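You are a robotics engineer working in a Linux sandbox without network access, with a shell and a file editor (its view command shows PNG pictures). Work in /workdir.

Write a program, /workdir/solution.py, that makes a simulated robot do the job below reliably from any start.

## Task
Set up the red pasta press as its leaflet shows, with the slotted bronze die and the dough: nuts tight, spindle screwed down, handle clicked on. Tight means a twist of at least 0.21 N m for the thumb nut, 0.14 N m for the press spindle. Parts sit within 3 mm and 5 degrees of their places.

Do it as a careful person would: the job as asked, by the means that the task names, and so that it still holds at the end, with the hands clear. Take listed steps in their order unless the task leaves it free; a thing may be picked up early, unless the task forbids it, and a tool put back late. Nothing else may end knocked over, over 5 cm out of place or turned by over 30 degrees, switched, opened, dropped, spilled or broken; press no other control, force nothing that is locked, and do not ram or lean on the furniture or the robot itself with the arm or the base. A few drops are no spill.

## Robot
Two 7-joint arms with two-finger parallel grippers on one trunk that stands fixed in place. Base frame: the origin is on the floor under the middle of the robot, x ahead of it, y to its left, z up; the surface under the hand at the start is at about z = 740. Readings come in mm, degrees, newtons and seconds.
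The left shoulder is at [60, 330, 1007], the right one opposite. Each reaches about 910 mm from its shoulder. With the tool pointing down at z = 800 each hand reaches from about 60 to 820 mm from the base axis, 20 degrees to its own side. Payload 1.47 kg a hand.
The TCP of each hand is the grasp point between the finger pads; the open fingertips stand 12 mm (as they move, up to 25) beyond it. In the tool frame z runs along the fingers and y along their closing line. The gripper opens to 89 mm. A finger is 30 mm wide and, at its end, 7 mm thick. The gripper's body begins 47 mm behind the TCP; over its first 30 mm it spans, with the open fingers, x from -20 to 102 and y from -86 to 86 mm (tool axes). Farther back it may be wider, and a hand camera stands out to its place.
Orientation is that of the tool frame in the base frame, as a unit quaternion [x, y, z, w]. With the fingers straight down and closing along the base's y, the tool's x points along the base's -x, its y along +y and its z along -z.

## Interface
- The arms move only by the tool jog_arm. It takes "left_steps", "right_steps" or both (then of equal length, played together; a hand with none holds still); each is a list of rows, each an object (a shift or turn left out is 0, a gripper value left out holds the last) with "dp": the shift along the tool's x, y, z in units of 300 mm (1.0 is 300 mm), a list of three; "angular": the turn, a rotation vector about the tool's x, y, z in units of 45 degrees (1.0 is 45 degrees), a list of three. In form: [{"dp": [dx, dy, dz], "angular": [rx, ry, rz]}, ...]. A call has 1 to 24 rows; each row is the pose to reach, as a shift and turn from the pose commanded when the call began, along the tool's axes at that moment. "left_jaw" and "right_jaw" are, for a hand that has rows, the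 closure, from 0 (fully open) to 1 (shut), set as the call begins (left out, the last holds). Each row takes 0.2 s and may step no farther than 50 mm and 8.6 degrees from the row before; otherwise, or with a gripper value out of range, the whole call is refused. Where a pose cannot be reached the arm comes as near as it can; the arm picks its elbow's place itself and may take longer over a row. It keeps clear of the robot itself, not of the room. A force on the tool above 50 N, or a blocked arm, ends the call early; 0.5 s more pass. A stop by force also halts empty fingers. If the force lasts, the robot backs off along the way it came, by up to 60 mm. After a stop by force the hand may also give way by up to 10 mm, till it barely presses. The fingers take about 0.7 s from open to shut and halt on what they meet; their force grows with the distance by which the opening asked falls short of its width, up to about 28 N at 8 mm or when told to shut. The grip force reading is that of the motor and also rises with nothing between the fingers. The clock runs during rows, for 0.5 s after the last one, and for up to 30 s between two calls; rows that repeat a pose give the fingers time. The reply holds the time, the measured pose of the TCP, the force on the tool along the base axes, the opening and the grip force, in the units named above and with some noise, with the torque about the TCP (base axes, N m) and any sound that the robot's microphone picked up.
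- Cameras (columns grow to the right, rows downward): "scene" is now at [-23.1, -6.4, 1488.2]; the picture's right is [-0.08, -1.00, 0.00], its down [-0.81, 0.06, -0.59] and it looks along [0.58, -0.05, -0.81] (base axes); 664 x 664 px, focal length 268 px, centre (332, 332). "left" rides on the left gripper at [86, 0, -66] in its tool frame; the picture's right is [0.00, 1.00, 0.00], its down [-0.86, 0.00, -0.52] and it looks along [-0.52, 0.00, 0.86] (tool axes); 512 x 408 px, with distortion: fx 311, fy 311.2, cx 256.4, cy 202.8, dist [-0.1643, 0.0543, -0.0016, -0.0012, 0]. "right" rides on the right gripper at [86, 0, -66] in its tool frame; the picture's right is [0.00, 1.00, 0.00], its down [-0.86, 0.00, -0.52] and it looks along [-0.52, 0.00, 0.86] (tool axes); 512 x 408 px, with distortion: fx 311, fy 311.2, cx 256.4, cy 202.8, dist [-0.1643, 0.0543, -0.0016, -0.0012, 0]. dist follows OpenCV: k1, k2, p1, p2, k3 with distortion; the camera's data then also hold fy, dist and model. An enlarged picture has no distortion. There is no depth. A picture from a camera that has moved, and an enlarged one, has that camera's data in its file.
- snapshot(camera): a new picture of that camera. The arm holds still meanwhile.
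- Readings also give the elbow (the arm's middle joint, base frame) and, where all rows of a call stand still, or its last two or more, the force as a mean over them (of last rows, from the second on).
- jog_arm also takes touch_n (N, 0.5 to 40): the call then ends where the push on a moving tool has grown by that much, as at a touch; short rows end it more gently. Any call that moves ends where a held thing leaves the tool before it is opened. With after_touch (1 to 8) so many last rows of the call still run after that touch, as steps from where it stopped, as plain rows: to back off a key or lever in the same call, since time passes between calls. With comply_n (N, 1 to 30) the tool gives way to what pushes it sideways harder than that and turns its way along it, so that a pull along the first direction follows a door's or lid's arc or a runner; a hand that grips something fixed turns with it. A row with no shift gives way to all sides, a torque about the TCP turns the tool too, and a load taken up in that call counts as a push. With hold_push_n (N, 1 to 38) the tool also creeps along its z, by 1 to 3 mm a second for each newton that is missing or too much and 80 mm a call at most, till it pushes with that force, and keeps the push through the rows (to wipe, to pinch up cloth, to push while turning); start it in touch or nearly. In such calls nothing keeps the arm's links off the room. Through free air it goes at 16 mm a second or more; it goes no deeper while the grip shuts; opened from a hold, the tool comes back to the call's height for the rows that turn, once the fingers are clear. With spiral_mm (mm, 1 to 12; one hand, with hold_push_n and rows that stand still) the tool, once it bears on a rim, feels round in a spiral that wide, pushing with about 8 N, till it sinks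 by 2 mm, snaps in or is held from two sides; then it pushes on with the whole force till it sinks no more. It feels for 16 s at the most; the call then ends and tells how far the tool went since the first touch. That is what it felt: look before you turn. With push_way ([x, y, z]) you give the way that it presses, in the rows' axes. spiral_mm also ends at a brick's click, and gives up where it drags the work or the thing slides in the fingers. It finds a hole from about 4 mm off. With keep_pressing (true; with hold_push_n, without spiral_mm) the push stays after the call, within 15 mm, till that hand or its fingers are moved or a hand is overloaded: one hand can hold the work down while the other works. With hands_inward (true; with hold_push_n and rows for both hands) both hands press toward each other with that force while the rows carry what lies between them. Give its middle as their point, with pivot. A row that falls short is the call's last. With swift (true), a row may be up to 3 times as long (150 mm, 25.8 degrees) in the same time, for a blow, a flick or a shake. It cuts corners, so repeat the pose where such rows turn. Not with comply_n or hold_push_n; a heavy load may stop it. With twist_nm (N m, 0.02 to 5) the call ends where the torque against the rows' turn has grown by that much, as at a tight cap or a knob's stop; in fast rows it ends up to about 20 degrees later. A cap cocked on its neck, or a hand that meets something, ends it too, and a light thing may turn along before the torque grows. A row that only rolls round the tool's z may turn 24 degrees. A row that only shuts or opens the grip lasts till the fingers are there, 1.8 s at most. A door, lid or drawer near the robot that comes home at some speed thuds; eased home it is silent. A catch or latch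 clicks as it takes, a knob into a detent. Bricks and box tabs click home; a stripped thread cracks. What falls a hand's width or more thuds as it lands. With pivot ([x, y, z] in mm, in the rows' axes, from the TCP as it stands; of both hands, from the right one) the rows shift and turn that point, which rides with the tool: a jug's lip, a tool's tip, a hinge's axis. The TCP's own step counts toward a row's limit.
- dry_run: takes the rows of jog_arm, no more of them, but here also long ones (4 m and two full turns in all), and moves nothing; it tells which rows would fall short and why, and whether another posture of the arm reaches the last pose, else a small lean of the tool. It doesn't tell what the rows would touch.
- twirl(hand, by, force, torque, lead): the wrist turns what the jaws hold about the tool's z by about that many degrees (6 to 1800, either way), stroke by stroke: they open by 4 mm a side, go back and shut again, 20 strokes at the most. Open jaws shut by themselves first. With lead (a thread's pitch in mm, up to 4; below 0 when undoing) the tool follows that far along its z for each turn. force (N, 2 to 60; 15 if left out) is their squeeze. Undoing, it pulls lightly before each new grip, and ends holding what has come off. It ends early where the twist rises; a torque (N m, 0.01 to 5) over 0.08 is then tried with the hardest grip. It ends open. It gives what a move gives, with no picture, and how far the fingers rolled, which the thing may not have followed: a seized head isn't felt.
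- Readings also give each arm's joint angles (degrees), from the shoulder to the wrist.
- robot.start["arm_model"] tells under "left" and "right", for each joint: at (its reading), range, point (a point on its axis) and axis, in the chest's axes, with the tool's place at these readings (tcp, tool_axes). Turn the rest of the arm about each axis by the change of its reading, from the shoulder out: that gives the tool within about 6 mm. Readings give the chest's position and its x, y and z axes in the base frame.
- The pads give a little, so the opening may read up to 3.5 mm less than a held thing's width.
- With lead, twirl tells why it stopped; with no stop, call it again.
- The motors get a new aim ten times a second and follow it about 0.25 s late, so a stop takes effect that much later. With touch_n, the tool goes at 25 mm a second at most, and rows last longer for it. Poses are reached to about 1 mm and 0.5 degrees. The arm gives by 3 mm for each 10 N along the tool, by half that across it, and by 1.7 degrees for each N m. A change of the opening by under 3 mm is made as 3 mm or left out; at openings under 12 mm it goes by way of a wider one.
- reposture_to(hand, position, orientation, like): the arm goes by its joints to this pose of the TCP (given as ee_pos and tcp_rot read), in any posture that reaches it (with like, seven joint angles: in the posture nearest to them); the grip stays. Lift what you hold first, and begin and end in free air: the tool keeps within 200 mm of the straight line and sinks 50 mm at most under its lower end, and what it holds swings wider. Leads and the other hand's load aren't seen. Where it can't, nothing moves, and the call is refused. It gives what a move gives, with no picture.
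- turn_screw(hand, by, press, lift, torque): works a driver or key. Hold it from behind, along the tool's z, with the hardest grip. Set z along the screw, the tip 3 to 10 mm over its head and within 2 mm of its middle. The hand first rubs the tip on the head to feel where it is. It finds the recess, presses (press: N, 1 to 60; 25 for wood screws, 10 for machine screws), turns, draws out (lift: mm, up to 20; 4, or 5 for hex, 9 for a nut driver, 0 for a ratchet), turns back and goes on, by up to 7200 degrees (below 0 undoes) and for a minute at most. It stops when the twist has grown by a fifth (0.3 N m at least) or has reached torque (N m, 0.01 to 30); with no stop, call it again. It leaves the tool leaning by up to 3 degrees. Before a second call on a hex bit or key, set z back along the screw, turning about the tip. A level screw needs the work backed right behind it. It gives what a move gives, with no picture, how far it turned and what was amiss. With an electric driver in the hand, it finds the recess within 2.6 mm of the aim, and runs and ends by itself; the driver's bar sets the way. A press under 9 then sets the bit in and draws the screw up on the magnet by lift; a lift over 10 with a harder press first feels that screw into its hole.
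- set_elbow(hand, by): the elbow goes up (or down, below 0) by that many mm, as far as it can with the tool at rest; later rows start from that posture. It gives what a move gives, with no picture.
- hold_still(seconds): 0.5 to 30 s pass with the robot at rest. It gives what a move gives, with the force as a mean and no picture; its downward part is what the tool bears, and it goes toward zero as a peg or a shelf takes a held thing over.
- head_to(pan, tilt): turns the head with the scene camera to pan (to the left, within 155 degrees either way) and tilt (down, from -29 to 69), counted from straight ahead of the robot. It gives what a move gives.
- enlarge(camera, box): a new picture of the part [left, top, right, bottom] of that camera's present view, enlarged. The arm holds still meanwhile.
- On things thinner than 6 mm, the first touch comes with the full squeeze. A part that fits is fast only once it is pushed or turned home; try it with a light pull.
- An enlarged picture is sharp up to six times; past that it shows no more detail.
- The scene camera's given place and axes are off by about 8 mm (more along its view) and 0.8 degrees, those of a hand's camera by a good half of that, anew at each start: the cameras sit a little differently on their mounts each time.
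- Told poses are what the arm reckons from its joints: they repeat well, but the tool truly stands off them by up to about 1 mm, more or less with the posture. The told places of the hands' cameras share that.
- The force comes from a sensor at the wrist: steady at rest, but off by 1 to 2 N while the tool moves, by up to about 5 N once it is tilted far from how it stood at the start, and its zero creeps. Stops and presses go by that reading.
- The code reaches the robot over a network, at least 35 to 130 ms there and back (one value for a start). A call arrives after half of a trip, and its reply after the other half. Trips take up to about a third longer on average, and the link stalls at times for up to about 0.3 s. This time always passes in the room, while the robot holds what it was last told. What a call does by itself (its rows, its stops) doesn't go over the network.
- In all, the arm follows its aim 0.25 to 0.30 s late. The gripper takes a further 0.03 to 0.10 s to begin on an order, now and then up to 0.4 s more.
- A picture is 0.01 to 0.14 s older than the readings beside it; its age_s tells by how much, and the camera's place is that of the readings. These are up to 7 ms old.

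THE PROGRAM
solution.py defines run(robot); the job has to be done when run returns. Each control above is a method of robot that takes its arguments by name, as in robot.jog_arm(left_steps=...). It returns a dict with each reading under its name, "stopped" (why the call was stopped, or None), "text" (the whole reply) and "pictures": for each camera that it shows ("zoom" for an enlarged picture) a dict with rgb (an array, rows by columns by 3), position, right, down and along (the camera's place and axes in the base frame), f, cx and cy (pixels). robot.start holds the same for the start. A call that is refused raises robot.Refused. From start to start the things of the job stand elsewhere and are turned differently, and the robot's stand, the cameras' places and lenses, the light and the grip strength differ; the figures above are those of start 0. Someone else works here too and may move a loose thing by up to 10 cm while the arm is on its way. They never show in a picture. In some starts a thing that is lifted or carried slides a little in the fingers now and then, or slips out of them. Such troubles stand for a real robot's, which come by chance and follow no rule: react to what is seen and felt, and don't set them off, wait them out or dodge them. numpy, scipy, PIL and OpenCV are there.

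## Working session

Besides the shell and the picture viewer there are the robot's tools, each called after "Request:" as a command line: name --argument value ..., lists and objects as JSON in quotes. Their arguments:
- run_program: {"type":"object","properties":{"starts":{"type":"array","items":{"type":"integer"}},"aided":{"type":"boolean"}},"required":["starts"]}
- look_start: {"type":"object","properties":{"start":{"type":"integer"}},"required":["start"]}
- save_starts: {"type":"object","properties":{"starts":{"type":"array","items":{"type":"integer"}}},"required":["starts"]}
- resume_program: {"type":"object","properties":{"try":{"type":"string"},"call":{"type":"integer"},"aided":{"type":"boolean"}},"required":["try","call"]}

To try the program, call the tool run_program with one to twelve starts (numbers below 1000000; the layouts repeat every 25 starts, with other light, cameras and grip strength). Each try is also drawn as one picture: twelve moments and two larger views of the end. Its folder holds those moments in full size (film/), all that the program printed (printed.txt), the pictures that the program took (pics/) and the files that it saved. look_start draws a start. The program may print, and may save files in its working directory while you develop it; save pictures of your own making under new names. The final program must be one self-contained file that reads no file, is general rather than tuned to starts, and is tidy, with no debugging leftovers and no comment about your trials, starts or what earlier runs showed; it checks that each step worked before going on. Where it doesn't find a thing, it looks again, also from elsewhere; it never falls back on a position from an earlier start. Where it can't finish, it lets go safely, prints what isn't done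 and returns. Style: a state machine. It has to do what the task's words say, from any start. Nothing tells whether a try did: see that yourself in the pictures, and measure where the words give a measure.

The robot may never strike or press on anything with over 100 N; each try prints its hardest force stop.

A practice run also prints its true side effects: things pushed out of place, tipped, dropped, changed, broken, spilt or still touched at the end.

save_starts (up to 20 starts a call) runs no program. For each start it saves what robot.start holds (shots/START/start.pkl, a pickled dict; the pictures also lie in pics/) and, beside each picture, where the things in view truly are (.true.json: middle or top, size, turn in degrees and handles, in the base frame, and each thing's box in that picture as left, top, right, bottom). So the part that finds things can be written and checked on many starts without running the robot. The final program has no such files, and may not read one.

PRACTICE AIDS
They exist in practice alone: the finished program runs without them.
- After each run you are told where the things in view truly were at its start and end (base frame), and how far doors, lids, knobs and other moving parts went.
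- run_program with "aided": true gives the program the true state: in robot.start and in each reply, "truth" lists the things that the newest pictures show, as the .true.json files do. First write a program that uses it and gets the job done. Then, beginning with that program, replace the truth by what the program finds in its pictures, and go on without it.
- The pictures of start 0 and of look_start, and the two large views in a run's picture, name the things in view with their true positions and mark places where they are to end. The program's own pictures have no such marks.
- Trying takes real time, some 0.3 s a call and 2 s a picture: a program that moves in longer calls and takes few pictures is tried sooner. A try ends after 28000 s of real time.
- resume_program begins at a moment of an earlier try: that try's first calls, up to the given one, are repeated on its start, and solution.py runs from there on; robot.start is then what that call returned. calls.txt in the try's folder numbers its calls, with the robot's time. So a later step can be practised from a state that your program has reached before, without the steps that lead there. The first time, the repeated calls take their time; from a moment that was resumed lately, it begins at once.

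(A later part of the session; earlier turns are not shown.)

```bash
cd /workdir/dev; sed -n 1,420p src/60_job.py
```

```text
# ---------------------------------------------------------------- the job

# A part is centred on its guide, x aside. Heights of its foot over the table: where it meets
# the press (entry), below which it is safely in (inside), where the hand leaves it (set), and
# where it sits in the end (home). A thread has a lead, and the twist at which it is tight.
Step = collections.namedtuple('Step', 'name guide x entry inside set home spots lead twist', defaults=(0, 0))
# Grips of another width than a part's first only serve to get it out of a tight place or the right way up.
BARREL_SPOTS = [(raised(50), 49, (14, 6), 0), (raised(8), 58, (8,), 4)]
PISTON_SPOTS = [(raised(22), 20, (4, 2, 0, -2), 0), (raised(5), 41, (3, 1), 3)]
NUT_SPOTS = [(raised(8), 28, (5.5, 3.5, 1.5, -0.5), 0), (raised(6), 28, (2.5, 1), 4),
             (pose((0, 0, 7.5), (90, 0, 0)), 15, (5, 1), 5)]
BRIDGE_SPOTS = (
    [(pose((x, 0, 7)), 28, (5, 3, 1, -1), (x / 22) ** 2) for x in (0, -20, 20, -40, 40, -58, 58)]
    + [(pose((x, 0, 7), (90, 0, 0)), 14, (-4,), 3 + abs(x) / 20) for x in (0, -30, 30)])
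SPINDLE_SPOTS = (
    [(raised(57), 28, (10, 7, 5, 3, 1.5), 0), (raised(28), 12, (5, 3), 3)]
    + [(pose((x, 0, z), (side, 0, 0)), width, depths, 3 + abs(x) / 8) for x in (0, -8, 8) for side in (90, -90)
       for z, width, depths in ((38, 76, (4, 1, -1.5)), (57, 14, (-7,)))]
    + [(pose((0, 0, 57), (skew, 0, 0)), 32, (7, 3), 4 + abs(skew) / 10) for skew in (15, -15, 28, -28)])
HANDLE_SPOTS = (
    [(raised(12), 26, (8, 5, 2), 0)]
    + [(pose((0, 0, 3), (0, 0, yaw)), 26, (2.5,), 4) for yaw in range(30, 180, 30)]
    + [(pose((x, 0, 20.3), (roll, 0, 0)), 18, (3, -1), x / 8) for x in (32, 44) for roll in range(0, 360, 12)])
STEPS = [
    Step('die', 'press', 0, 79, 76.5, 74, 74, [(raised(12), 50, (5, 3, 1), 0)]),
    Step('barrel', 'die', 0, 92, 85, 82, 82, BARREL_SPOTS),
    Step('dough', 'barrel', 0, 157, 147, 128, 92, [(raised(40), 39, (8, 4, 0), 0)]),
    Step('piston', 'barrel', 0, 157, 144, 142, 142, PISTON_SPOTS),
    Step('bridge', 'press', 0, 201, 178, 175, 175, BRIDGE_SPOTS),
    Step('first nut', 'press', POST, 201, 200, 197, 189, NUT_SPOTS, 1.25, 0.21),
    Step('second nut', 'press', -POST, 201, 200, 197, 189, NUT_SPOTS, 1.25, 0.21),
    Step('spindle', 'bridge', 0, 189, 189, 186, 170.5, SPINDLE_SPOTS, 4.0, 0.14),
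    Step('handle', 'spindle', 0, 246, 241, 237, 235, HANDLE_SPOTS),
]
DOUGH_SQUEEZE = 33.5
# Camera places, yaws and leans of the left hand's survey and wider search; the right hand mirrors them.
SURVEY = [((400, 80, 1160), 10, 0), ((540, 30, 1160), 90, -10), ((450, 190, 1140), 170, -31),
          ((690, 190, 1145), 170, -31), ((690, 10, 1145), 150, -31), ((500, 0, 1140), 170, -25),
          ((600, 300, 1130), 270, 0)]
SEARCH = [((x, y, 1140), 170, lean) for y in (200, 440, 660) for x, lean in ((470, 0), (500, -31), (700, -31))]
# Where to aim next when a part lands on a rim: along and across the camera's line of sight.
AIMS = [(0, 0), (1.2, 0), (-1.2, 0), (0, 1.2), (0, -1.2), (2.4, 0), (-2.4, 0),
        (1.5, 1.5), (-1.5, -1.5), (1.5, -1.5), (-1.5, 1.5)]
# How far a part may be off in the fingers: along the tool's axes, and about its x and y.
AS_GRIPPED = (2, 1.5, 0, 0.3, 1)
SLID = (2, 1.5, 2, 0.3, 3)
SEEN = 0.08
MOST_TROUBLES, MOST_FETCHES, MOST_UNDOINGS = 8, 14, 9


@functools.lru_cache(maxsize=None)
def grips_for(name):
    return grips(SHAPES[name], next(step.spots for step in STEPS if step.name == name))


class Job:
    """The state machine. Each state is a method that returns the next state."""

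    def __init__(self, robot):
        self.faults = (Trouble, robot.Refused)
        self.arms = [Arm(robot, 'left'), Arm(robot, 'right')]
        self.table = Table()
        self.done, self.fastened = 0, False
        self.name, self.arm = STEPS[0].name, self.arms[0]
        self.grip = self.transfer = self.then = None
        self.troubles = self.fetches = self.surveys = self.undoings = 0
        # The bridge's faces look alike, but its thread takes the spindle from one side only.
        self.bridge_tumbled = self.bridge_upside_down = False

    def run(self):
        state = self.survey
        while state:
            log(max(a.reply['t'] for a in self.arms), state.__name__, self.name)  # dev
            try:
                state = state()
            except self.faults as trouble:
                print(f'{self.name}: {trouble}')
                self.troubles += 1
                state = self.recover if self.troubles < MOST_TROUBLES else self.give_up

    @property
    def step(self):
        return STEPS[self.done]

    @property
    def shape(self):
        return SHAPES[self.name]

    @property
    def is_loose(self):
        """Whether the part still has to be screwed tight or clicked on."""
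        return not self.fastened and (self.step.lead or self.shape is HANDLE)

    def choices(self, name):
        """The grips for a part. After repeated troubles, others than the plainest get their turn."""
        dice = np.random.default_rng(self.fetches)
        return [grip._replace(cost=grip.cost + 2 * max(0, self.troubles - 1) * dice.random())
                for grip in grips_for(name)]

    def firm_choices(self):
        """The grips that are fit for setting the present part in."""
        return [grip for grip in self.choices(self.step.name) if grip.width == self.step.spots[0][1]]

    def goal(self, step, height, guide=None):
        """The pose of a part in the press, with its foot at this height."""
        things = self.table.things
        guide = things[step.guide] if guide is None else guide
        yaw = heading((guide if step.guide == 'press' else things['press'])[:, 0])
        return pose((*guide[:2, 3], TABLE + height), (0, 0, yaw)) @ pose((step.x, 0, 0))

    def press_station(self):
        step = self.step
        return Station(self.table, step.name, self.shape.alike(self.goal(step, step.set)),
                       step.entry + 12 - step.set, turn=90 if step.lead else 0)

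    def sits(self, part, highest):
        """Whether this pose of the present part is upright in its place, its foot no higher than that."""
        step = self.step
        offsets = [(inv(self.goal(step, 0)) @ T) for T in self.shape.alike(part)]
        offset = max(offsets, key=lambda T: T[0, 0])
        return (norm(moved(offset, self.shape.middle)[:2]) < 4 and step.home - 2.5 < offset[2, 3] < highest + 2.5
                and tilt_of(offset) < (5 if self.shape in (DIE, BRIDGE) else 12)
                and (not self.shape.folds or abs(heading(offset[:, 0])) < 4.5))

    def held_pose(self):
        return self.arm.tcp @ inv(self.grip.tool)

    def travel(self, arm, goal, opening=None):
        """Takes a hand, with what it holds, to a goal clear of everything. The fingers open only there."""
        laden = self.grip is not None and arm is self.arm
        widen = opening is not None and opening > arm.width + 1
        points = hand_points(round(arm.width if opening is None or widen else opening))
        if laden:
            points = np.vstack([points, moved(inv(self.grip.tool), self.shape.hull)])
        rows = plan_route(arm, arm.within_reach(goal), points, self.table.obstacles(*[self.name] * laden), laden)
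        if laden: log('   carry', len(rows), max(T[2, 3] for T in rows) - goal[2, 3])  # dev
        arm.play(rows[1:], None if widen else opening)
        if widen:
            arm.set_jaws(opening)

    def park(self, arm):
        goal = tool_pose((400, 540 * arm.sign, 1130, 0, 0, 180))
        if gap(arm.tcp, goal)[0] > 20:
            self.travel(arm, goal)
        if arm.is_twisted():
            log('   untwist', arm.side, arm.joints)  # dev
            arm.untwist()

    def use(self, arm):
        """Makes this the working arm, with the other one out of the way."""
        self.park(self.arms[arm is self.arms[0]])
        self.arm = arm
        if arm.is_twisted():
            self.park(arm)

    def photograph(self, stands):
        """Both hands' views from these stands, a little shifted each time."""
        views, shift = [], 25 * np.array([np.sin(self.surveys * 2.4), np.sin(self.surveys * 1.3), self.done > 6])
        self.surveys += 1
        for arm in self.arms:
            self.use(arm)
            for place, yaw, pitch in stands:
                T = spun(yaw * arm.sign) @ pose(turn=(0, -pitch, 0)) @ DOWN
                self.travel(arm, pose(np.multiply(place, (1, arm.sign, 1)) + shift - moved(T, CAMERA)) @ T, OPEN)
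                views.append(arm.look())
        return views

    def close_views(self, *things):
        """A wide and an enlarged view of these (shape, pose) pairs from where the hand is."""
        wide = self.arm.look()
        return [wide, self.arm.look_closer(wide, np.vstack([moved(T, shape.hull) for shape, T in things]))]

    def grasp(self, hold, grip):
        """Comes down over the part from BACK above it and shuts the fingers. Gives the grip that it got."""
        arm, tool = self.arm, hold.part @ grip.tool
        arm.straight(arm.within_reach(tool @ raised(-BACK + 8)), 8.0)
        free = arm.force, arm.torque
        if arm.straight(tool, 4.0, touch_n=4):
            if gap(arm.tcp, tool)[0] > 3.5:
                x, y, z = arm.contact(*free)
                log('   bump', x, y, z, gap(arm.tcp, tool)[0], arm.force - free[0], arm.torque - free[1], arm.tcp[:3, 3])  # dev
                self.table.bumps.append(rod(25, (TABLE - 10, z), at=(x, y)))
                self.let_go(hold.opening)
                raise Trouble('the fingers met something on the way in')
            arm.straight(raised(1.5) @ arm.tcp)
        grip = grip._replace(tool=inv(hold.part) @ arm.tcp)
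        arm.set_jaws(DOUGH_SQUEEZE if self.shape is DOUGH else 0)
        log('   grasp', gap(arm.tcp, tool)[0], 'w', arm.width, arm.reply[arm.side + '_finger_force'], arm.force)  # dev
        if not self.holds(grip):
            self.let_go(hold.opening)
            raise Trouble('the fingers did not shut on it')
        return grip

    def holds(self, grip):
        return (self.arm.grips_something or self.shape is DOUGH) and -7 < self.arm.width - grip.width < 3

    def let_go(self, opening):
        """Opens the fingers and draws them back; the part stays where it is."""
        self.grip = None
        self.arm.set_jaws(opening)
        self.arm.straight(self.arm.within_reach(self.arm.tcp @ raised(-BACK)), 8.0)

    def set_down_below(self):
        """Lowers the held part until it touches something, and lets it go there."""
        arm = self.arm
        arm.straight(raised(TABLE - arm.tcp[2, 3]) @ arm.tcp, 5.0, touch_n=3)
        self.let_go(min(arm.width + 12, OPEN))

    def measure_grip(self, views):
        """Finds how the part sits in the fingers, where it may have slid. Tells whether it was made out."""
        shape, tool, others = self.shape, self.arm.tcp, self.table.solids(self.name)
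        believed, rolls = self.held_pose(), (0, -5, 5) if shape is HANDLE else (0,)

        def tried(T, doubt, reach):
            T = fit(views, shape, T, (*doubt, 0.3 + max(rolls) / 2), others, tool, reach)
            return edge_score(views[1:], shape, T, others), T

        there = self.holds(self.grip)
        if shape is DOUGH and not self.arm.grips_something:  # It yields, so the fingers may not feel it.
            there = match(views[1:], shape, tried(believed, (3, 3, 3, 1, 4), 5.0)[1]) > LIKELY
        if not there:
            self.grip = None
            raise Trouble('it has slipped out of the fingers')
        if shape is DOUGH:  # Squeezed, it no longer has its exact shape.
            return True
        first, part = best_of(tried(believed @ spun(roll), AS_GRIPPED, 2.5) for roll in rolls)
        score = first
        for tilt, slide, roll in itertools.product((0, -10, 10, -22, 22), (0, 6, 12), rolls):
            start = raised(-slide) @ about(moved(tool, (0, 0, 15)), tool[:3, 1] * tilt) @ believed @ spun(roll)
            other_score, other = tried(start, SLID, 4.0)
            if other_score > max(score, 1.25 * first) + abs(tilt) / 1000:
                score, part = other_score, other
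        log('   in hand', first, score, (moved(part, shape.middle) - moved(believed, shape.middle)) @ tool[:3, :3], turn_of(part @ inv(believed)) @ tool[:3, :3], 'w', self.arm.width, self.arm.force)  # dev
        if score > SEEN:
            self.grip = self.grip._replace(tool=inv(part) @ tool)
        return score > SEEN

    def lower(self, tool):
        """Lowers the part to this tool pose, against some friction once it has entered. Tells whether it is in."""
        step, arm = self.step, self.arm
        free, near = arm.force, raised(step.entry + 3 - step.set) @ tool
        beyond = 0 if self.shape in (DOUGH, PISTON) else 8 if step.lead else 3

        def foot():
            return self.held_pose()[2, 3] - TABLE

        def load():
            return (arm.force - free)[2]

        arm.settle_on(raised(9) @ near)
        if not arm.straight(near, 3.0, touch_n=3):
            arm.settle_on(near)
            arm.straight(raised(-beyond) @ tool, 2.0, touch_n=3)
        log('   touch', foot() - step.set, arm.force - free)  # dev
        for _ in range(0 if self.shape is DOUGH or foot() > step.entry - 1.2 else 16):
            if foot() < step.set + 0.8 or load() > (4 if step.lead else 14):
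                break
            arm.straight(raised(-min(foot() - step.set + 0.5, 2.5)) @ arm.aim)
            log('   press', foot() - step.set, arm.force - free)  # dev
        if not step.lead:
            return foot() < step.inside
        self.stroke(self.held_pose(), self.grip, 90)
        turned_in = foot()
        for _ in range(10):  # A thread that has caught resists a light pull.
            if load() < -7 or foot() > turned_in + 3:
                break
            arm.straight(raised(2.5) @ arm.aim)
            log('   pull', foot() - step.set, arm.force - free)  # dev
        return load() < -7

    def in_press(self, views, others):
        """The pose of the present part if the views show it in its place or stuck on its way there, else None."""
        step, shape = self.step, self.shape
        flips = [about(shape.middle, (tilt, 0, 0)) for tilt in {0} | {180} & set(shape.rests)]
        heights = np.arange(step.home, step.entry + 4, 4)
        starts = [self.goal(step, height) @ flip for height in heights for flip in flips]
        starts += [self.goal(step, max(step.home, step.entry - 12)) @ pose(turn=lean) for lean in circle(22, 11)[0]]
        tries = [fit(views, shape, T, LEANING, others, reach=reach) for T in starts for reach in (4.0, 11.0)]
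        score, part = best_of((match(views, shape, T, others), T) for T in tries)
        log('  in press', score, part[:3, 3] - self.goal(step, step.home)[:3, 3], part[:3, 2])  # dev
        return part if score > (LIKELY / 2 if shape is DOUGH else SURE) else None

    def accept(self, part):
        """Takes the present step as done, with its part at this pose, and gives the next state."""
        self.table.things[self.step.name] = part
        self.done, self.fastened = self.done + 1, False
        self.troubles = self.fetches = 0
        for memory in [self.table.bumps] + [arm.balks for arm in self.arms]:
            memory.clear()
        return self.choose if self.done < len(STEPS) else self.finish

    def way_aside(self, name, limit=60.0):
        """The easiest way to bring a part to a roomier spot, or None."""
        if norm(self.table.free_spot(name)[:2] - self.table.things[name][:2, 3]) < 50:
            return None
        here = source(self.table, name)
        return cheapest(plan_transfer(self.arms, self.choices(name), [here, stop], limit)
                        for stop in stopovers(self.table, name, SHAPES[name].rests))

    def way_down(self):
        """The easiest way to lay the held part on the table, or None."""
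        return cheapest(plan_transfer([self.arm], [self.grip], [stop])
                        for stop in stopovers(self.table, self.name, self.shape.rests + self.shape.teeters))

    def start(self, name, transfer, then):
        """Sets out to carry a part."""
        self.name, self.transfer, self.then = name, transfer, then
        t = transfer  # dev
        log('   plan', name, t.arm.side, then.__name__, 'cost', float(t.grip.cost), t.pick.cost, t.place.cost, 'w', t.grip.width, t.pick.opening, t.place.opening, t.arm.coords(t.pick.part @ t.grip.tool).round(), t.arm.coords(t.place.part @ t.grip.tool).round())  # dev
        return self.fetch

    # The states.

    def survey(self):
        """Photographs the table from many sides and finds all that is loose on it."""
        table, step = self.table, self.step
        views = self.photograph(SURVEY)
        self.bridge_tumbled = self.bridge_tumbled or self.shape is BRIDGE
        self.name = step.name
        cameras, keep = [arm.camera for arm in self.arms], ['press'] + [step.name for step in STEPS[:self.done]]
        if 'press' not in table.things:
            table.learn(cameras, views)
            table.take_stock(views, keep)
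            table.refine(cameras, views)
            log('  cameras', *[np.r_[c.shift, c.turn] for c in cameras], self.table.things['press'][:3, 3], heading(self.table.things['press'][:, 0]))  # dev
            return self.search
        part = self.in_press(views, [s for name in keep for s in SHAPES[name].at(table.things[name])])
        if part is not None:
            table.things[step.name], table.scores[step.name] = part, SURE
            keep.append(step.name)
        table.take_stock(views, keep)
        if part is None or not self.sits(part, step.set):
            return self.search
        self.fastened = self.fastened and self.sits(part, step.home)
        return self.fasten if self.is_loose else self.accept(part)

    def search(self):
        """Looks again, also farther out, for the parts that are missing or were barely made out."""
        table = self.table
        missing = [step.name for step in STEPS[self.done:] if table.scores[step.name] < PLAIN]
        if missing:
            views = self.photograph(SEARCH + SURVEY)
            atlas = Atlas(views, table.solids(*missing), (220, -760), (860, 760))
            for name in missing:
                table.find(name, atlas)
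                if table.scores[name] < PLAIN:
                    table.find_by_change(name, views)
        if self.step.name not in table.things:
            raise Trouble('it is not to be seen')
        return self.make_room

    def make_room(self):
        """Lays a part aside early if it will be hard to get at in its turn, or else what hems it in."""
        table = future = self.table
        loose = [step for step in STEPS[self.done:] if step.name in table.things]
        names = [step.name for step in loose]
        for step in loose:
            later = plan_transfer(self.arms, grips_for(step.name), [source(future, step.name)])
            if not later or later.cost > 8:
                near = {name: gap(table.things[name], table.things[step.name])[0] for name in names}
                for name in [step.name] if later else sorted((n for n in names if near[n] < 130), key=near.get):
                    aside = self.way_aside(name, later.cost - 3 if later else 60.0)
                    if aside:
                        return self.start(name, aside, self.put_down)
            future = future.with_things(**{step.name: self.goal(step, step.home, table.things['press'])})
        return self.choose

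    def choose(self):
        """Plans how to bring the next part to the press, by way of a free spot if that is easier.

        A part that has fallen over may first have to be turned up in stages, or be brought into the open.
        """
        if self.bridge_upside_down and self.step.name != 'bridge':
            return self.take_apart
        self.name = name = self.step.name
        table, shape = self.table, self.shape
        if name not in table.things:
            return self.search
        choices, here = self.choices(name), source(table, name)
        if not plan_transfer(self.arms, choices, [here], limit=20.0):
            here = source(table, name, margin=-2.0)
        # Where it can go from a station: the end, the grips for it, the cost of what is then left, the next state.
        ends = [(self.press_station(), self.firm_choices(), 0, self.seat)]
        ends += [(stop, choices, 8 + tilt / 10 + drop, self.put_down)
                 for tilt in sorted(shape.rests + shape.teeters) if tilt < here.tilt - 30
                 for drop in (0, 6) for stop in stopovers(table, name, [tilt], drop)]

        def way_on(station, limit):
            way = None
            for end, grips_there, left, then in ends:
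                if then == self.seat or end.tilt < station.tilt - 30:
                    transfer = plan_transfer(self.arms, grips_there, [station, end], limit - left)
                    if transfer:
                        way, limit = (transfer, then), transfer.cost + left
            return way, limit

        best, limit = way_on(here, 63.0)
        limit -= 3
        stops = stopovers(table, name, [tilt for tilt in shape.rests if tilt < here.tilt + 35])
        if shape is BRIDGE and here.tilt > 175:
            stops = stopovers(table, name, [0], slope=90)
        for stop in stops:
            onward, cost = way_on(stop, limit)
            first = onward and plan_transfer(self.arms, choices, [here, stop], limit - cost)
            if first:
                best, limit = (first, self.put_down), first.cost + cost
        if not best:
            raise Trouble('no hand can get at it')
        return self.start(name, *best)

    def fetch(self):
        """Goes over the part, makes sure that it is still there, grips and lifts it."""
        name, shape, (_, arm, grip, pick, _) = self.name, self.shape, self.transfer
        self.fetches, self.fastened = self.fetches + 1, False
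        if self.fetches > MOST_FETCHES:
            return self.give_up
        self.use(arm)
        self.travel(arm, pick.part @ grip.tool @ raised(-BACK), pick.opening)
        views, others = self.close_views((shape, pick.part)), self.table.solids(name)
        part = fit(views, shape, pick.part, RESTING, others, reach=6.0)
```

```bash
cd /workdir/dev; sed -n 420,690p src/60_job.py
```

```text
        part = fit(views, shape, pick.part, RESTING, others, reach=6.0)
        score = edge_score(views[1:], shape, part, others)
        log('   look', score, part[:3, 3] - pick.part[:3, 3], turn_of(part @ inv(pick.part)))  # dev
        for rival in shape.rivals(pick.part):
            rival = fit(views, shape, rival, RESTING, others, reach=6.0)
            explained, by_rival = (edge_sum(views[1:], shape, T, others)[0] for T in (part, rival))
            log('   rival', edge_score(views[1:], shape, rival, others), by_rival / max(explained, 1e-3), tilt_of(rival))  # dev
            if by_rival > 1.12 * explained and edge_score(views[1:], shape, rival, others) > 1.5 * SEEN:
                self.table.things[name] = rival
                return self.make_room
        if score < SEEN:
            raise Trouble('it is not where it was')
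        self.table.things[name] = part
        self.grip = self.grasp(pick._replace(part=part), grip)
        arm.straight(arm.within_reach(raised(30) @ arm.tcp), 6.0)
        return self.then

    def put_down(self):
        """Lays the part on the free spot, to take it again later, with another grip or hand."""
        arm, place = self.arm, self.transfer.place
        self.travel(arm, raised(25) @ place.part @ self.grip.tool)
        self.measure_grip(self.close_views((self.shape, self.held_pose())))
        tool = place.part @ self.grip.tool
        room = arm.clearance(tool, hand_points(round(place.opening)), self.table.obstacles(self.name))
        if room < 0 or not arm.reaches(tool):
            tool = raised(-25) @ arm.tcp
        arm.settle_on(raised(20) @ tool)
        arm.straight(raised(-6) @ tool, 2.0, touch_n=3)
        self.table.things[self.name] = place.part
        self.let_go(place.opening)
        heights = moved(place.part, self.shape.hull)[:, 2] - TABLE
        if self.shape is BRIDGE and heights.max() > 100:  # It stands on its end, halfway turned over.
            return self.choose
        steady = heights.min() < 1 and abs(tilt_of(place.part) - self.shape.rests[0]) < 1
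        return self.make_room if steady else self.survey

    def seat(self):
        """Lines the part up over its place and lowers it until it is in."""
        step, arm, place = self.step, self.arm, self.transfer.place
        above, self.bridge_upside_down = raised(step.entry + 12 - step.set), False
        suspect = self.shape is SPINDLE and self.bridge_tumbled
        self.travel(arm, above @ place.part @ self.grip.tool)
        for aim in AIMS:
            believed = self.held_pose()
            views = self.close_views((self.shape, believed), (self.shape, place.part))
            if not self.measure_grip(views):
                raise Trouble('it is not in the fingers as it should be')
            if np.any(np.array(gap(believed, self.held_pose())) > (4, 5)):
                return self.rethink
            others = self.table.solids(step.name, step.guide) + self.shape.at(self.held_pose())
            guide = fit(views, SHAPES[step.guide], self.table.things[step.guide], (1, 1, 0, 0, 0, 0), others)
            across = arm.tcp[:3, 1]
            shift = (self.goal(step, step.set, guide) - place.part)[:3, 3]
            shift += aim[0] * np.cross(across, UP) + aim[1] * across
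            tool = pose(shift) @ place.part @ self.grip.tool
            log('   seat', aim, guide[:2, 3] - self.table.things[step.guide][:2, 3])  # dev
            if self.lower(tool):
                self.table.things[step.name] = pose(shift) @ place.part
                self.let_go(place.opening)
                return self.fasten
            sank = arm.tcp[2, 3] < tool[2, 3] - 0.5
            arm.straight(raised(8) @ arm.aim, 4.0)
            arm.straight(above @ tool)
            if sank and suspect:
                break
        self.bridge_upside_down = suspect
        raise Trouble('the bridge seems to be upside down' if suspect else 'it does not go in')

    def rethink(self):
        """The part has shifted in the fingers: plans how to seat it as it is held now."""
        place = self.press_station().best(self.arm, self.grip)
        self.fetches += 1
        if place.part is None or self.fetches > MOST_FETCHES:
            raise Trouble('it has shifted in the fingers')
        self.transfer = self.transfer._replace(place=place)
        return self.seat

    def fasten(self):
        if self.is_loose:
            return self.screw if self.step.lead else self.click
        return self.check

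    def screw(self):
        """Turns the part down its thread, stroke by stroke, and tightens it once it is snug."""
        step, table = self.step, self.table
        first, turned = table.things[step.name][:3, 3], 0.0
        grip, hold, angle = self.plan_strokes()

        def part_pose():
            return raised(max(0.0, first[2] - step.lead * turned / 360 - hold.part[2, 3])) @ hold.part

        arm = self.arm
        self.travel(arm, part_pose() @ grip.tool @ raised(-BACK), hold.opening)
        free, snug = arm.twist(part_pose()), False
        self.grasp(hold._replace(part=part_pose()), grip)
        while turned < 360 * ((step.set - step.home) / step.lead + 3):
            if snug:
                by, self.fastened = self.tighten(part_pose(), grip, free)
                snug = False
            else:
                by, snug = self.stroke(part_pose(), grip, angle)
                snug = snug or arm.twist(part_pose()) - free > 0.7 * step.twist
            turned += by
            table.things[step.name] = part_pose()
            if self.fastened:
                self.let_go(hold.opening)
                return self.check
            free = self.regrip(part_pose(), grip, hold.opening, by)
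        raise Trouble('it does not get tight')

    def take_apart(self):
        """Goes back by a step, down to the bridge, which is then turned over."""
        self.undoings += 1
        if self.undoings > MOST_UNDOINGS:
            return self.give_up
        self.done, self.troubles, self.fetches = self.done - 1, 0, 0
        self.name = self.step.name
        if self.step.lead:
            return self.unscrew
        self.table.things['bridge'] = self.table.things['bridge'] @ about(BRIDGE.middle, (180, 0, 0))
        return self.choose

    def unscrew(self):
        """Turns a nut back, stroke by stroke, until a light pull takes it off its post."""
        step = self.step
        grip, hold, angle = self.plan_strokes()
        arm, part = self.arm, hold.part @ spun(-angle)
        self.travel(arm, part @ grip.tool @ raised(-BACK), hold.opening)
        self.grasp(hold._replace(part=part), grip)
        while part[2, 3] < TABLE + step.entry + 3:
            arm.play([raised(step.lead * a / 360) @ part @ spun(a) @ grip.tool
                      for a in np.r_[2, 4, np.linspace(8, angle, angle // 7 + 1)]])
            part = raised(step.lead * angle / 360) @ part
            log('   undo', part[2, 3] - TABLE, arm.force, arm.torque, arm.heard)  # dev
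            if part[2, 3] > TABLE + step.set and not arm.straight(raised(12) @ arm.tcp, 2.0, touch_n=6):
                self.grip = grip
                self.transfer = self.way_down()
                return self.put_down if self.transfer else self.recover
            self.regrip(part, grip, hold.opening, -angle)
        raise Trouble('it does not come off')

    def plan_strokes(self):
        """Picks the hand for turning the part. Gives the grip, the hold at home, and the angle of a stroke."""
        step = self.step
        home = pose((*self.table.things[step.name][:2, 3], TABLE + step.home))
        station = Station(self.table, step.name, self.shape.alike(home), step.set - step.home, turn=300)
        way = plan_transfer(self.arms, self.firm_choices(), [station])
        if not way:
            raise Trouble('no hand can turn it')
        self.use(way.arm)
        log('   screw', way.arm.side, way.pick.cost, float(way.grip.cost), stroke_room(way.arm, way.pick.part, way.grip), way.arm.coords(way.pick.part @ way.grip.tool).round())  # dev
        return way.grip, way.pick, stroke_room(way.arm, way.pick.part, way.grip)

    def regrip(self, part, grip, opening, back):
        """Opens the fingers, turns them back by this angle and shuts them again. Gives the twist read while free."""
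        arm = self.arm
        arm.set_jaws(opening)
        arm.play([part @ spun(-a) @ grip.tool for a in np.linspace(back, 0, int(abs(back) / 7) + 2)])
        arm.settle_on(part @ grip.tool)
        free = arm.twist(part)
        arm.set_jaws(0)
        if not self.holds(grip):
            raise Trouble('it is gone from its thread')
        return free

    def stroke(self, part, grip, most):
        """One clockwise stroke that begins slowly. Gives the angle turned, and whether the twist ended it."""
        arm, step, before = self.arm, self.step, self.arm.coords(self.arm.tcp)[5]
        angles = np.r_[2, 4, 6, 8, 11, 15, np.arange(20, min(most, stroke_room(arm, part, grip)) + 1, 7)]
        sink = np.minimum(step.lead * angles / 360, part[2, 3] - TABLE - step.home)
        f0, t0 = arm.force, arm.torque  # dev
        snug = arm.play([raised(-s) @ part @ spun(-a) @ grip.tool for a, s in zip(angles, sink)],
                        twist_nm=step.twist + 0.08)
        log('   stroke', before - arm.coords(arm.tcp)[5], snug, part[2, 3] - TABLE, f0, t0, '->', arm.force, arm.torque, arm.heard)  # dev
        return before - arm.coords(arm.tcp)[5], snug

    def tighten(self, part, grip, free):
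        """Turns on in small steps until the twist at rest is ample. Gives the angle, and whether it is tight."""
        angle = twist = 0.0
        seen = []  # dev
        while angle < 40 and twist < self.step.twist + 0.06:
            angle += 1.5 if twist > 0.05 else 3
            self.arm.play([part @ spun(-angle) @ grip.tool])
            twist = max(twist, self.arm.twist(part) - free)
            seen.append(self.arm.twist(part) - free)  # dev
        log('   tighten', angle, free, np.array(seen), self.arm.heard)  # dev
        return angle, twist > self.step.twist

    def click(self):
        """Presses the handle down with the shut fingers until it snaps on."""
        top = self.table.things['handle']
        station = Station(self.table, 'handle', [top @ spun(yaw) for yaw in range(0, 360, 15)], rise=12.0)
        way = plan_transfer(self.arms, pushes(30), [station])
        if not way:
            raise Trouble('no hand can press on it')
        arm, tool = way.arm, way.pick.part @ way.grip.tool
        self.use(arm)
        self.travel(arm, raised(25) @ tool)
        arm.set_jaws(0)
        arm.settle_on(raised(10) @ tool)
        free, arm.heard = arm.force, ''
        arm.straight(raised(-8) @ tool, 1.5, touch_n=3)
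        touch, pushed = arm.tcp, 0.0
        while 'snap' not in arm.heard and (arm.force - free)[2] < 44 and gap(arm.tcp, touch)[0] < 7 and pushed < 70:
            arm.straight(raised(-2) @ arm.aim)
            pushed += 2
            log('   push', arm.tcp[2, 3] - tool[2, 3], arm.force - free, arm.heard)  # dev
        arm.straight(raised(pushed + 10) @ arm.aim, 5.0)
        if 'snap' not in arm.heard:
            raise Trouble('it does not click on')
        self.fastened = True
        return self.check

    def check(self):
        """Looks whether the part sits where it belongs."""
        step, shape = self.step, self.shape
        home, others = self.goal(step, step.home), self.table.solids(step.name)
        views = self.close_views((shape, home))
        if shape is DOUGH:  # In the barrel's shade it shows only a part of its colour.
            score, part = 2 * colour_score(views[1:], shape, home, others), home
        else:
            yaws = (0, -4, 4) if shape is HANDLE else (0,)
            tries = [fit(views, shape, home @ spun(yaw), (2, 2, 0, 0, 0, 2), others) for yaw in yaws]
            score, part = best_of((edge_score(views[1:], shape, T, others), T) for T in tries)
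        log('   check', score, part[:3, 3] - home[:3, 3], turn_of(part @ inv(home))[2])  # dev
        if score < SEEN or not self.sits(part, step.home):
            raise Trouble('it does not seem to sit right')
        return self.accept(part)

    def recover(self):
        """Lays down what is still in the hand, then starts from a new look at the table."""
        arm = self.arm
        arm.play([arm.tcp])
        if self.grip and self.holds(self.grip):
            self.transfer = self.way_down()
            if self.transfer:
                return self.put_down
            self.travel(arm, tool_pose((*self.table.free_spot(self.name)[:2], TABLE + 170, 0, 0, 180)))
            self.set_down_below()
        if arm.grips_something or self.shape is DOUGH and arm.width < DOUGH_SQUEEZE + 3:
            arm.set_jaws(min(arm.width + 12, OPEN))
        self.grip = None
        return self.survey

    def give_up(self):
        """Lays down what is in the hand, takes the hands away and tells what is left to do."""
        try:
            if self.recover() == self.put_down:
                self.put_down()
        except self.faults as trouble:
            print(f'{self.name}: {trouble}')
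        try:
            if self.grip:
                self.set_down_below()
            for arm in self.arms:
                self.park(arm)
        except self.faults as trouble:
            print(f'The hands stay where they are: {trouble}')
        print('Not done:', ', '.join(step.name for step in STEPS[self.done:]))

    def finish(self):
        for arm in self.arms:
            self.park(arm)
        print('The press is set up.')


def run(robot):
    Job(robot).run()
```

```bash
cd /workdir/dev; cat src/50_plan.py; diff /tmp/src_043/40_arm.py src/40_arm.py; diff /tmp/src_043/10_shapes.py src/10_shapes.py; diff /tmp/src_043/45_table.py src/45_table.py; ls /workdir/runs | tail -8; nproc; uptime
```

```text
# ---------------------------------------------------------------- planning

Hold = collections.namedtuple('Hold', 'cost part opening')
Transfer = collections.namedtuple('Transfer', 'cost arm grip pick place')
Route = collections.namedtuple('Route', 'rows room')
BACK = 45.0
MOST_LEAN = 60.0


def lean_of(T):
    return np.degrees(np.arccos(np.clip(-T[..., 2, 2], -1, 1)))


def tilt_of(T):
    return 180 - lean_of(T)


def lean_cost(lean):
    return lean / 15 + max(0, lean - 50) / 2


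def stroke_room(arm, part, grip, most=300):
    """How far the arm can turn a part clockwise from this pose."""
    for angle in range(10, most + 1, 10):
        if not arm.reaches(part @ spun(-angle) @ grip.tool):
            return angle - 10
    return most


class Station:
    """A place where a part is taken or left. It rates the ways of holding the part there.

    rise: how far the part has to go straight up. turn: the clockwise turn that is wanted there.
    margin: the room that the hand must keep; below 0 it may brush past things.
    """

    def __init__(self, table, name, poses, rise=20.0, turn=0, margin=1.2):
        self.table, self.poses, self.rise, self.turn, self.margin = table, np.array(poses), rise, turn, margin
        self.obstacles, self.tilt = table.obstacles(name), tilt_of(self.poses[0])
        self.leans, self.known = {}, {}

    def least_cost(self, grip):
        key = grip.tool.tobytes()
        if key not in self.leans:
            self.leans[key] = lean_of(self.poses @ grip.tool).min()
        return lean_cost(self.leans[key]) if self.leans[key] < MOST_LEAN else np.inf

    def best(self, arm, grip):
        """The best hold with this arm and grip; its cost is infinite if there is none."""
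        key = arm.side, grip.tool.tobytes()
            best = Hold(np.inf, None, None)
            for cost, k in sorted((self.ease(arm, grip, part), k) for k, part in enumerate(self.poses)):
                for play, extra in ((16, 0.0), (7, 0.8)):
                    if cost + extra < best.cost:
                        opening = min(grip.width + play, OPEN)
                        total = cost + extra + self.tightness(arm, self.poses[k] @ grip.tool, grip.width, opening)
                        best = Hold(total, self.poses[k], opening) if total < best.cost else best
            self.known[key] = best

    def ease(self, arm, grip, part):
        """The cost of the arm's posture."""
        tool = part @ grip.tool
        top = raised(self.rise) @ tool
        if lean_of(tool) > MOST_LEAN or not (arm.reaches(tool) and arm.reaches(top)):
            return np.inf
        spare, roll, _ = arm.posture(top)
        cost = lean_cost(lean_of(tool)) + max(0, 12 - spare) / 8 + 6 * arm.balks_near(tool)
        if self.turn:
            room = stroke_room(arm, part, grip, self.turn)
            return cost + 3 * (1 - room / self.turn) if room >= 40 else np.inf
        return cost + abs(roll - 180) / 300

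    def tightness(self, arm, tool, width, opening):
        """The cost of what stands near the hand as it comes, shuts and goes."""
        shut, wide = hand_points(round(width)), hand_points(round(opening))
        if min(arm.clearance(tool, points, self.obstacles, 2) for points in (shut, wide)) < self.margin:
            return np.inf
        way = [(arm.within_reach(tool @ raised(-back)), wide) for back in (10, 25, BACK)]
        way += [(arm.within_reach(raised(up) @ tool), shut) for up in (12, 30, 60)]
        room = min(arm.clearance(T, points, self.obstacles, 10) for T, points in way)
        if room < self.margin + 0.8:
            return np.inf
        hand = moved(tool, wide)
        bumps = sum(Solids([bump]).clearance(hand) < 1 for bump in self.table.bumps)
        return (10 - room) / 2 + max(0, 8 - self.table.from_clutter(hand)) / 4 + 10 * bumps


def plan_transfer(arms, choices, stations, limit=60.0):
    """The cheapest arm and grip that do at all these stations, with their holds, or None."""
    best = None
    for grip, arm in itertools.product(choices, arms):
        costs, holds = [station.least_cost(grip) for station in stations], []
        for k, station in enumerate(stations):
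            if grip.cost + sum(costs) < limit:
                holds.append(station.best(arm, grip))
                costs[k] = holds[k].cost
        if grip.cost + sum(costs) < limit:
            limit = grip.cost + sum(costs)
            best = Transfer(limit, arm, grip, holds[0], holds[-1])
    return best


def cheapest(transfers):
    return min(filter(None, transfers), key=lambda transfer: transfer.cost, default=None)


def source(table, name, **options):
    """The station where a part lies now."""
    return Station(table, name, SHAPES[name].alike(table.things[name]), **options)


def stopovers(table, name, tilts, drop=0.0, slope=0):
    """Stations for laying a part down on a free spot, or drop above it, at these tilts and in every direction."""
    shape, spot = SHAPES[name], pose(table.free_spot(name) + drop * UP)
    return [Station(table, name, shape.alike(spot @ spun(yaw) @ shape.resting(tilt, slope))) for tilt in tilts
            for yaw in range(0, 360 if tilt % 180 or slope else 180 if shape.folds else 1, 30)]


def headroom(T, points):
    """How far these points of the tool are above whatever may have been put on the table unseen."""
    return moved(T, points)[:, 2].min() - TABLE - 85


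def sweep(arm, start, goal, points, obstacles):
    """Rows from start to goal, shorter where it is tight, and the least clearance on the way."""
    first, last = arm.coords(start), arm.coords(goal)
    length = max(norm((last - first)[:3]), 6 * norm((last - first)[3:]), 1e-3)
    share, rows, rooms = 0.0, [start], [arm.clearance(start, points, obstacles, 35)]
    while share < 1:
        step = np.clip(1.2 * min(rooms[-1], headroom(rows[-1], points) + 20), 6, 42) / length
        for _ in range(8):
            T = arm.within_reach(tool_pose(first + min(1.0, share + step) * (last - first)))
            if gap(rows[-1], T)[1] < 7.5:
                break
            step *= 0.7
        share += step
        rows.append(T)
        rooms.append(arm.clearance(T, points, obstacles, 35))
    return Route(rows, min(rooms))


def joined(*routes):
    return Route(routes[0].rows[:1] + [T for route in routes for T in route.rows[1:]], min(r.room for r in routes))


def arch(arm, start, goal, points, obstacles):
    """Rows that go up, across and down to the goal, no higher than needed to pass well clear."""
    spans = []
    far = max(norm((goal - start)[:2, 3]), 2 * gap(start, goal)[1]) > 30
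    lowest = max(T[2, 3] - far * min(0, headroom(T, points)) for T in (start, goal))
    for height in np.arange(lowest, max(lowest + 1, 1150), 25):
        over_start, over_goal = (arm.within_reach(raised(height - T[2, 3]) @ T) for T in (start, goal))
        spans.append(sweep(arm, over_start, over_goal, points, obstacles))
        if spans[-1].room >= 20:
            break
    across = max(spans, key=lambda span: span.room)
    return joined(sweep(arm, start, across.rows[0], points, obstacles), across,
                  sweep(arm, across.rows[-1], goal, points, obstacles))


def way_out(arm, points, obstacles):
    """Rows to a place from which the hand can go up: none, unless something overhangs it or its load."""
    start = arm.aim

    def room_above(T):
        return min(arm.clearance(arm.within_reach(raised(up) @ T), points, obstacles) for up in range(0, 101, 5))

    best, least = Route([start], room_above(start)), min(0.0, arm.clearance(start, points, obstacles))
    if best.room < least - 0.5:
        for offset in np.vstack([circle(radius, radius / 2)[0] for radius in (15, 30, 50)]):
            aside = sweep(arm, start, arm.within_reach(pose(offset) @ start), points, obstacles)
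            room = min(room_above(aside.rows[-1]), 8.0)
            if aside.room >= least and room > best.room + 0.5:
                best = Route(aside.rows, room)
    return best.rows


def plan_route(arm, goal, points, obstacles, laden):
    """Rows to the goal. A laden hand rather comes in from the side than over the top of the press."""
    *first, start = way_out(arm, points, obstacles) if norm((goal - arm.aim)[:2, 3]) > 30 else [arm.aim]
    best = arch(arm, start, goal, points, obstacles)
    if first: log('   way out', (start - arm.aim)[:3, 3], best.room)  # dev
    if best.room < min(0.0, arm.clearance(arm.aim, points, obstacles) - 2):
        log('   route', best.room)  # dev
        raise Trouble('there is no clear way')

    def effort(route):
        places = np.array(route.rows)[:, :3, 3]
        return places[:, 2].max() + 0.1 * norm(np.diff(places, axis=0)).sum()

    inner = arm.within_reach(raised(10) @ goal)
    if laden and max(T[2, 3] for T in best.rows) > inner[2, 3] + 40:
        for offset in circle(120, 60)[0]:
            entry = sweep(arm, arm.within_reach(pose(offset) @ inner), inner, points, obstacles)
            if entry.room > 5.5 and arm.reaches(entry.rows[0]):
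                route = joined(arch(arm, start, entry.rows[0], points, obstacles), entry,
                               sweep(arm, inner, goal, points, obstacles))
                if route.room > min(5.5, best.room - 0.5) and effort(route) < effort(best):
                    best = route
    return first + best.rows


104c104,105
<                holes=[(-POST, 0, 14, 4.7), (POST, 0, 14, 4.7), (0, 0, 14, 6.5)], folds=2, rests=(0, 90), teeters=(50,))
---
>                holes=[(x, 0, z, radius) for x, radius in ((-POST, 4.7), (0, 6.5), (POST, 4.7)) for z in (0, 14)],
>                folds=2, rests=(0, 90), teeters=(50,))
043_start14
043_start15
043_start16
043_start17
043_start18
044_start16
045_start16
046_start16
2
 17:33:35 up 1 day,  6:36,  0 users,  load average: 0.04, 0.01, 0.00
```

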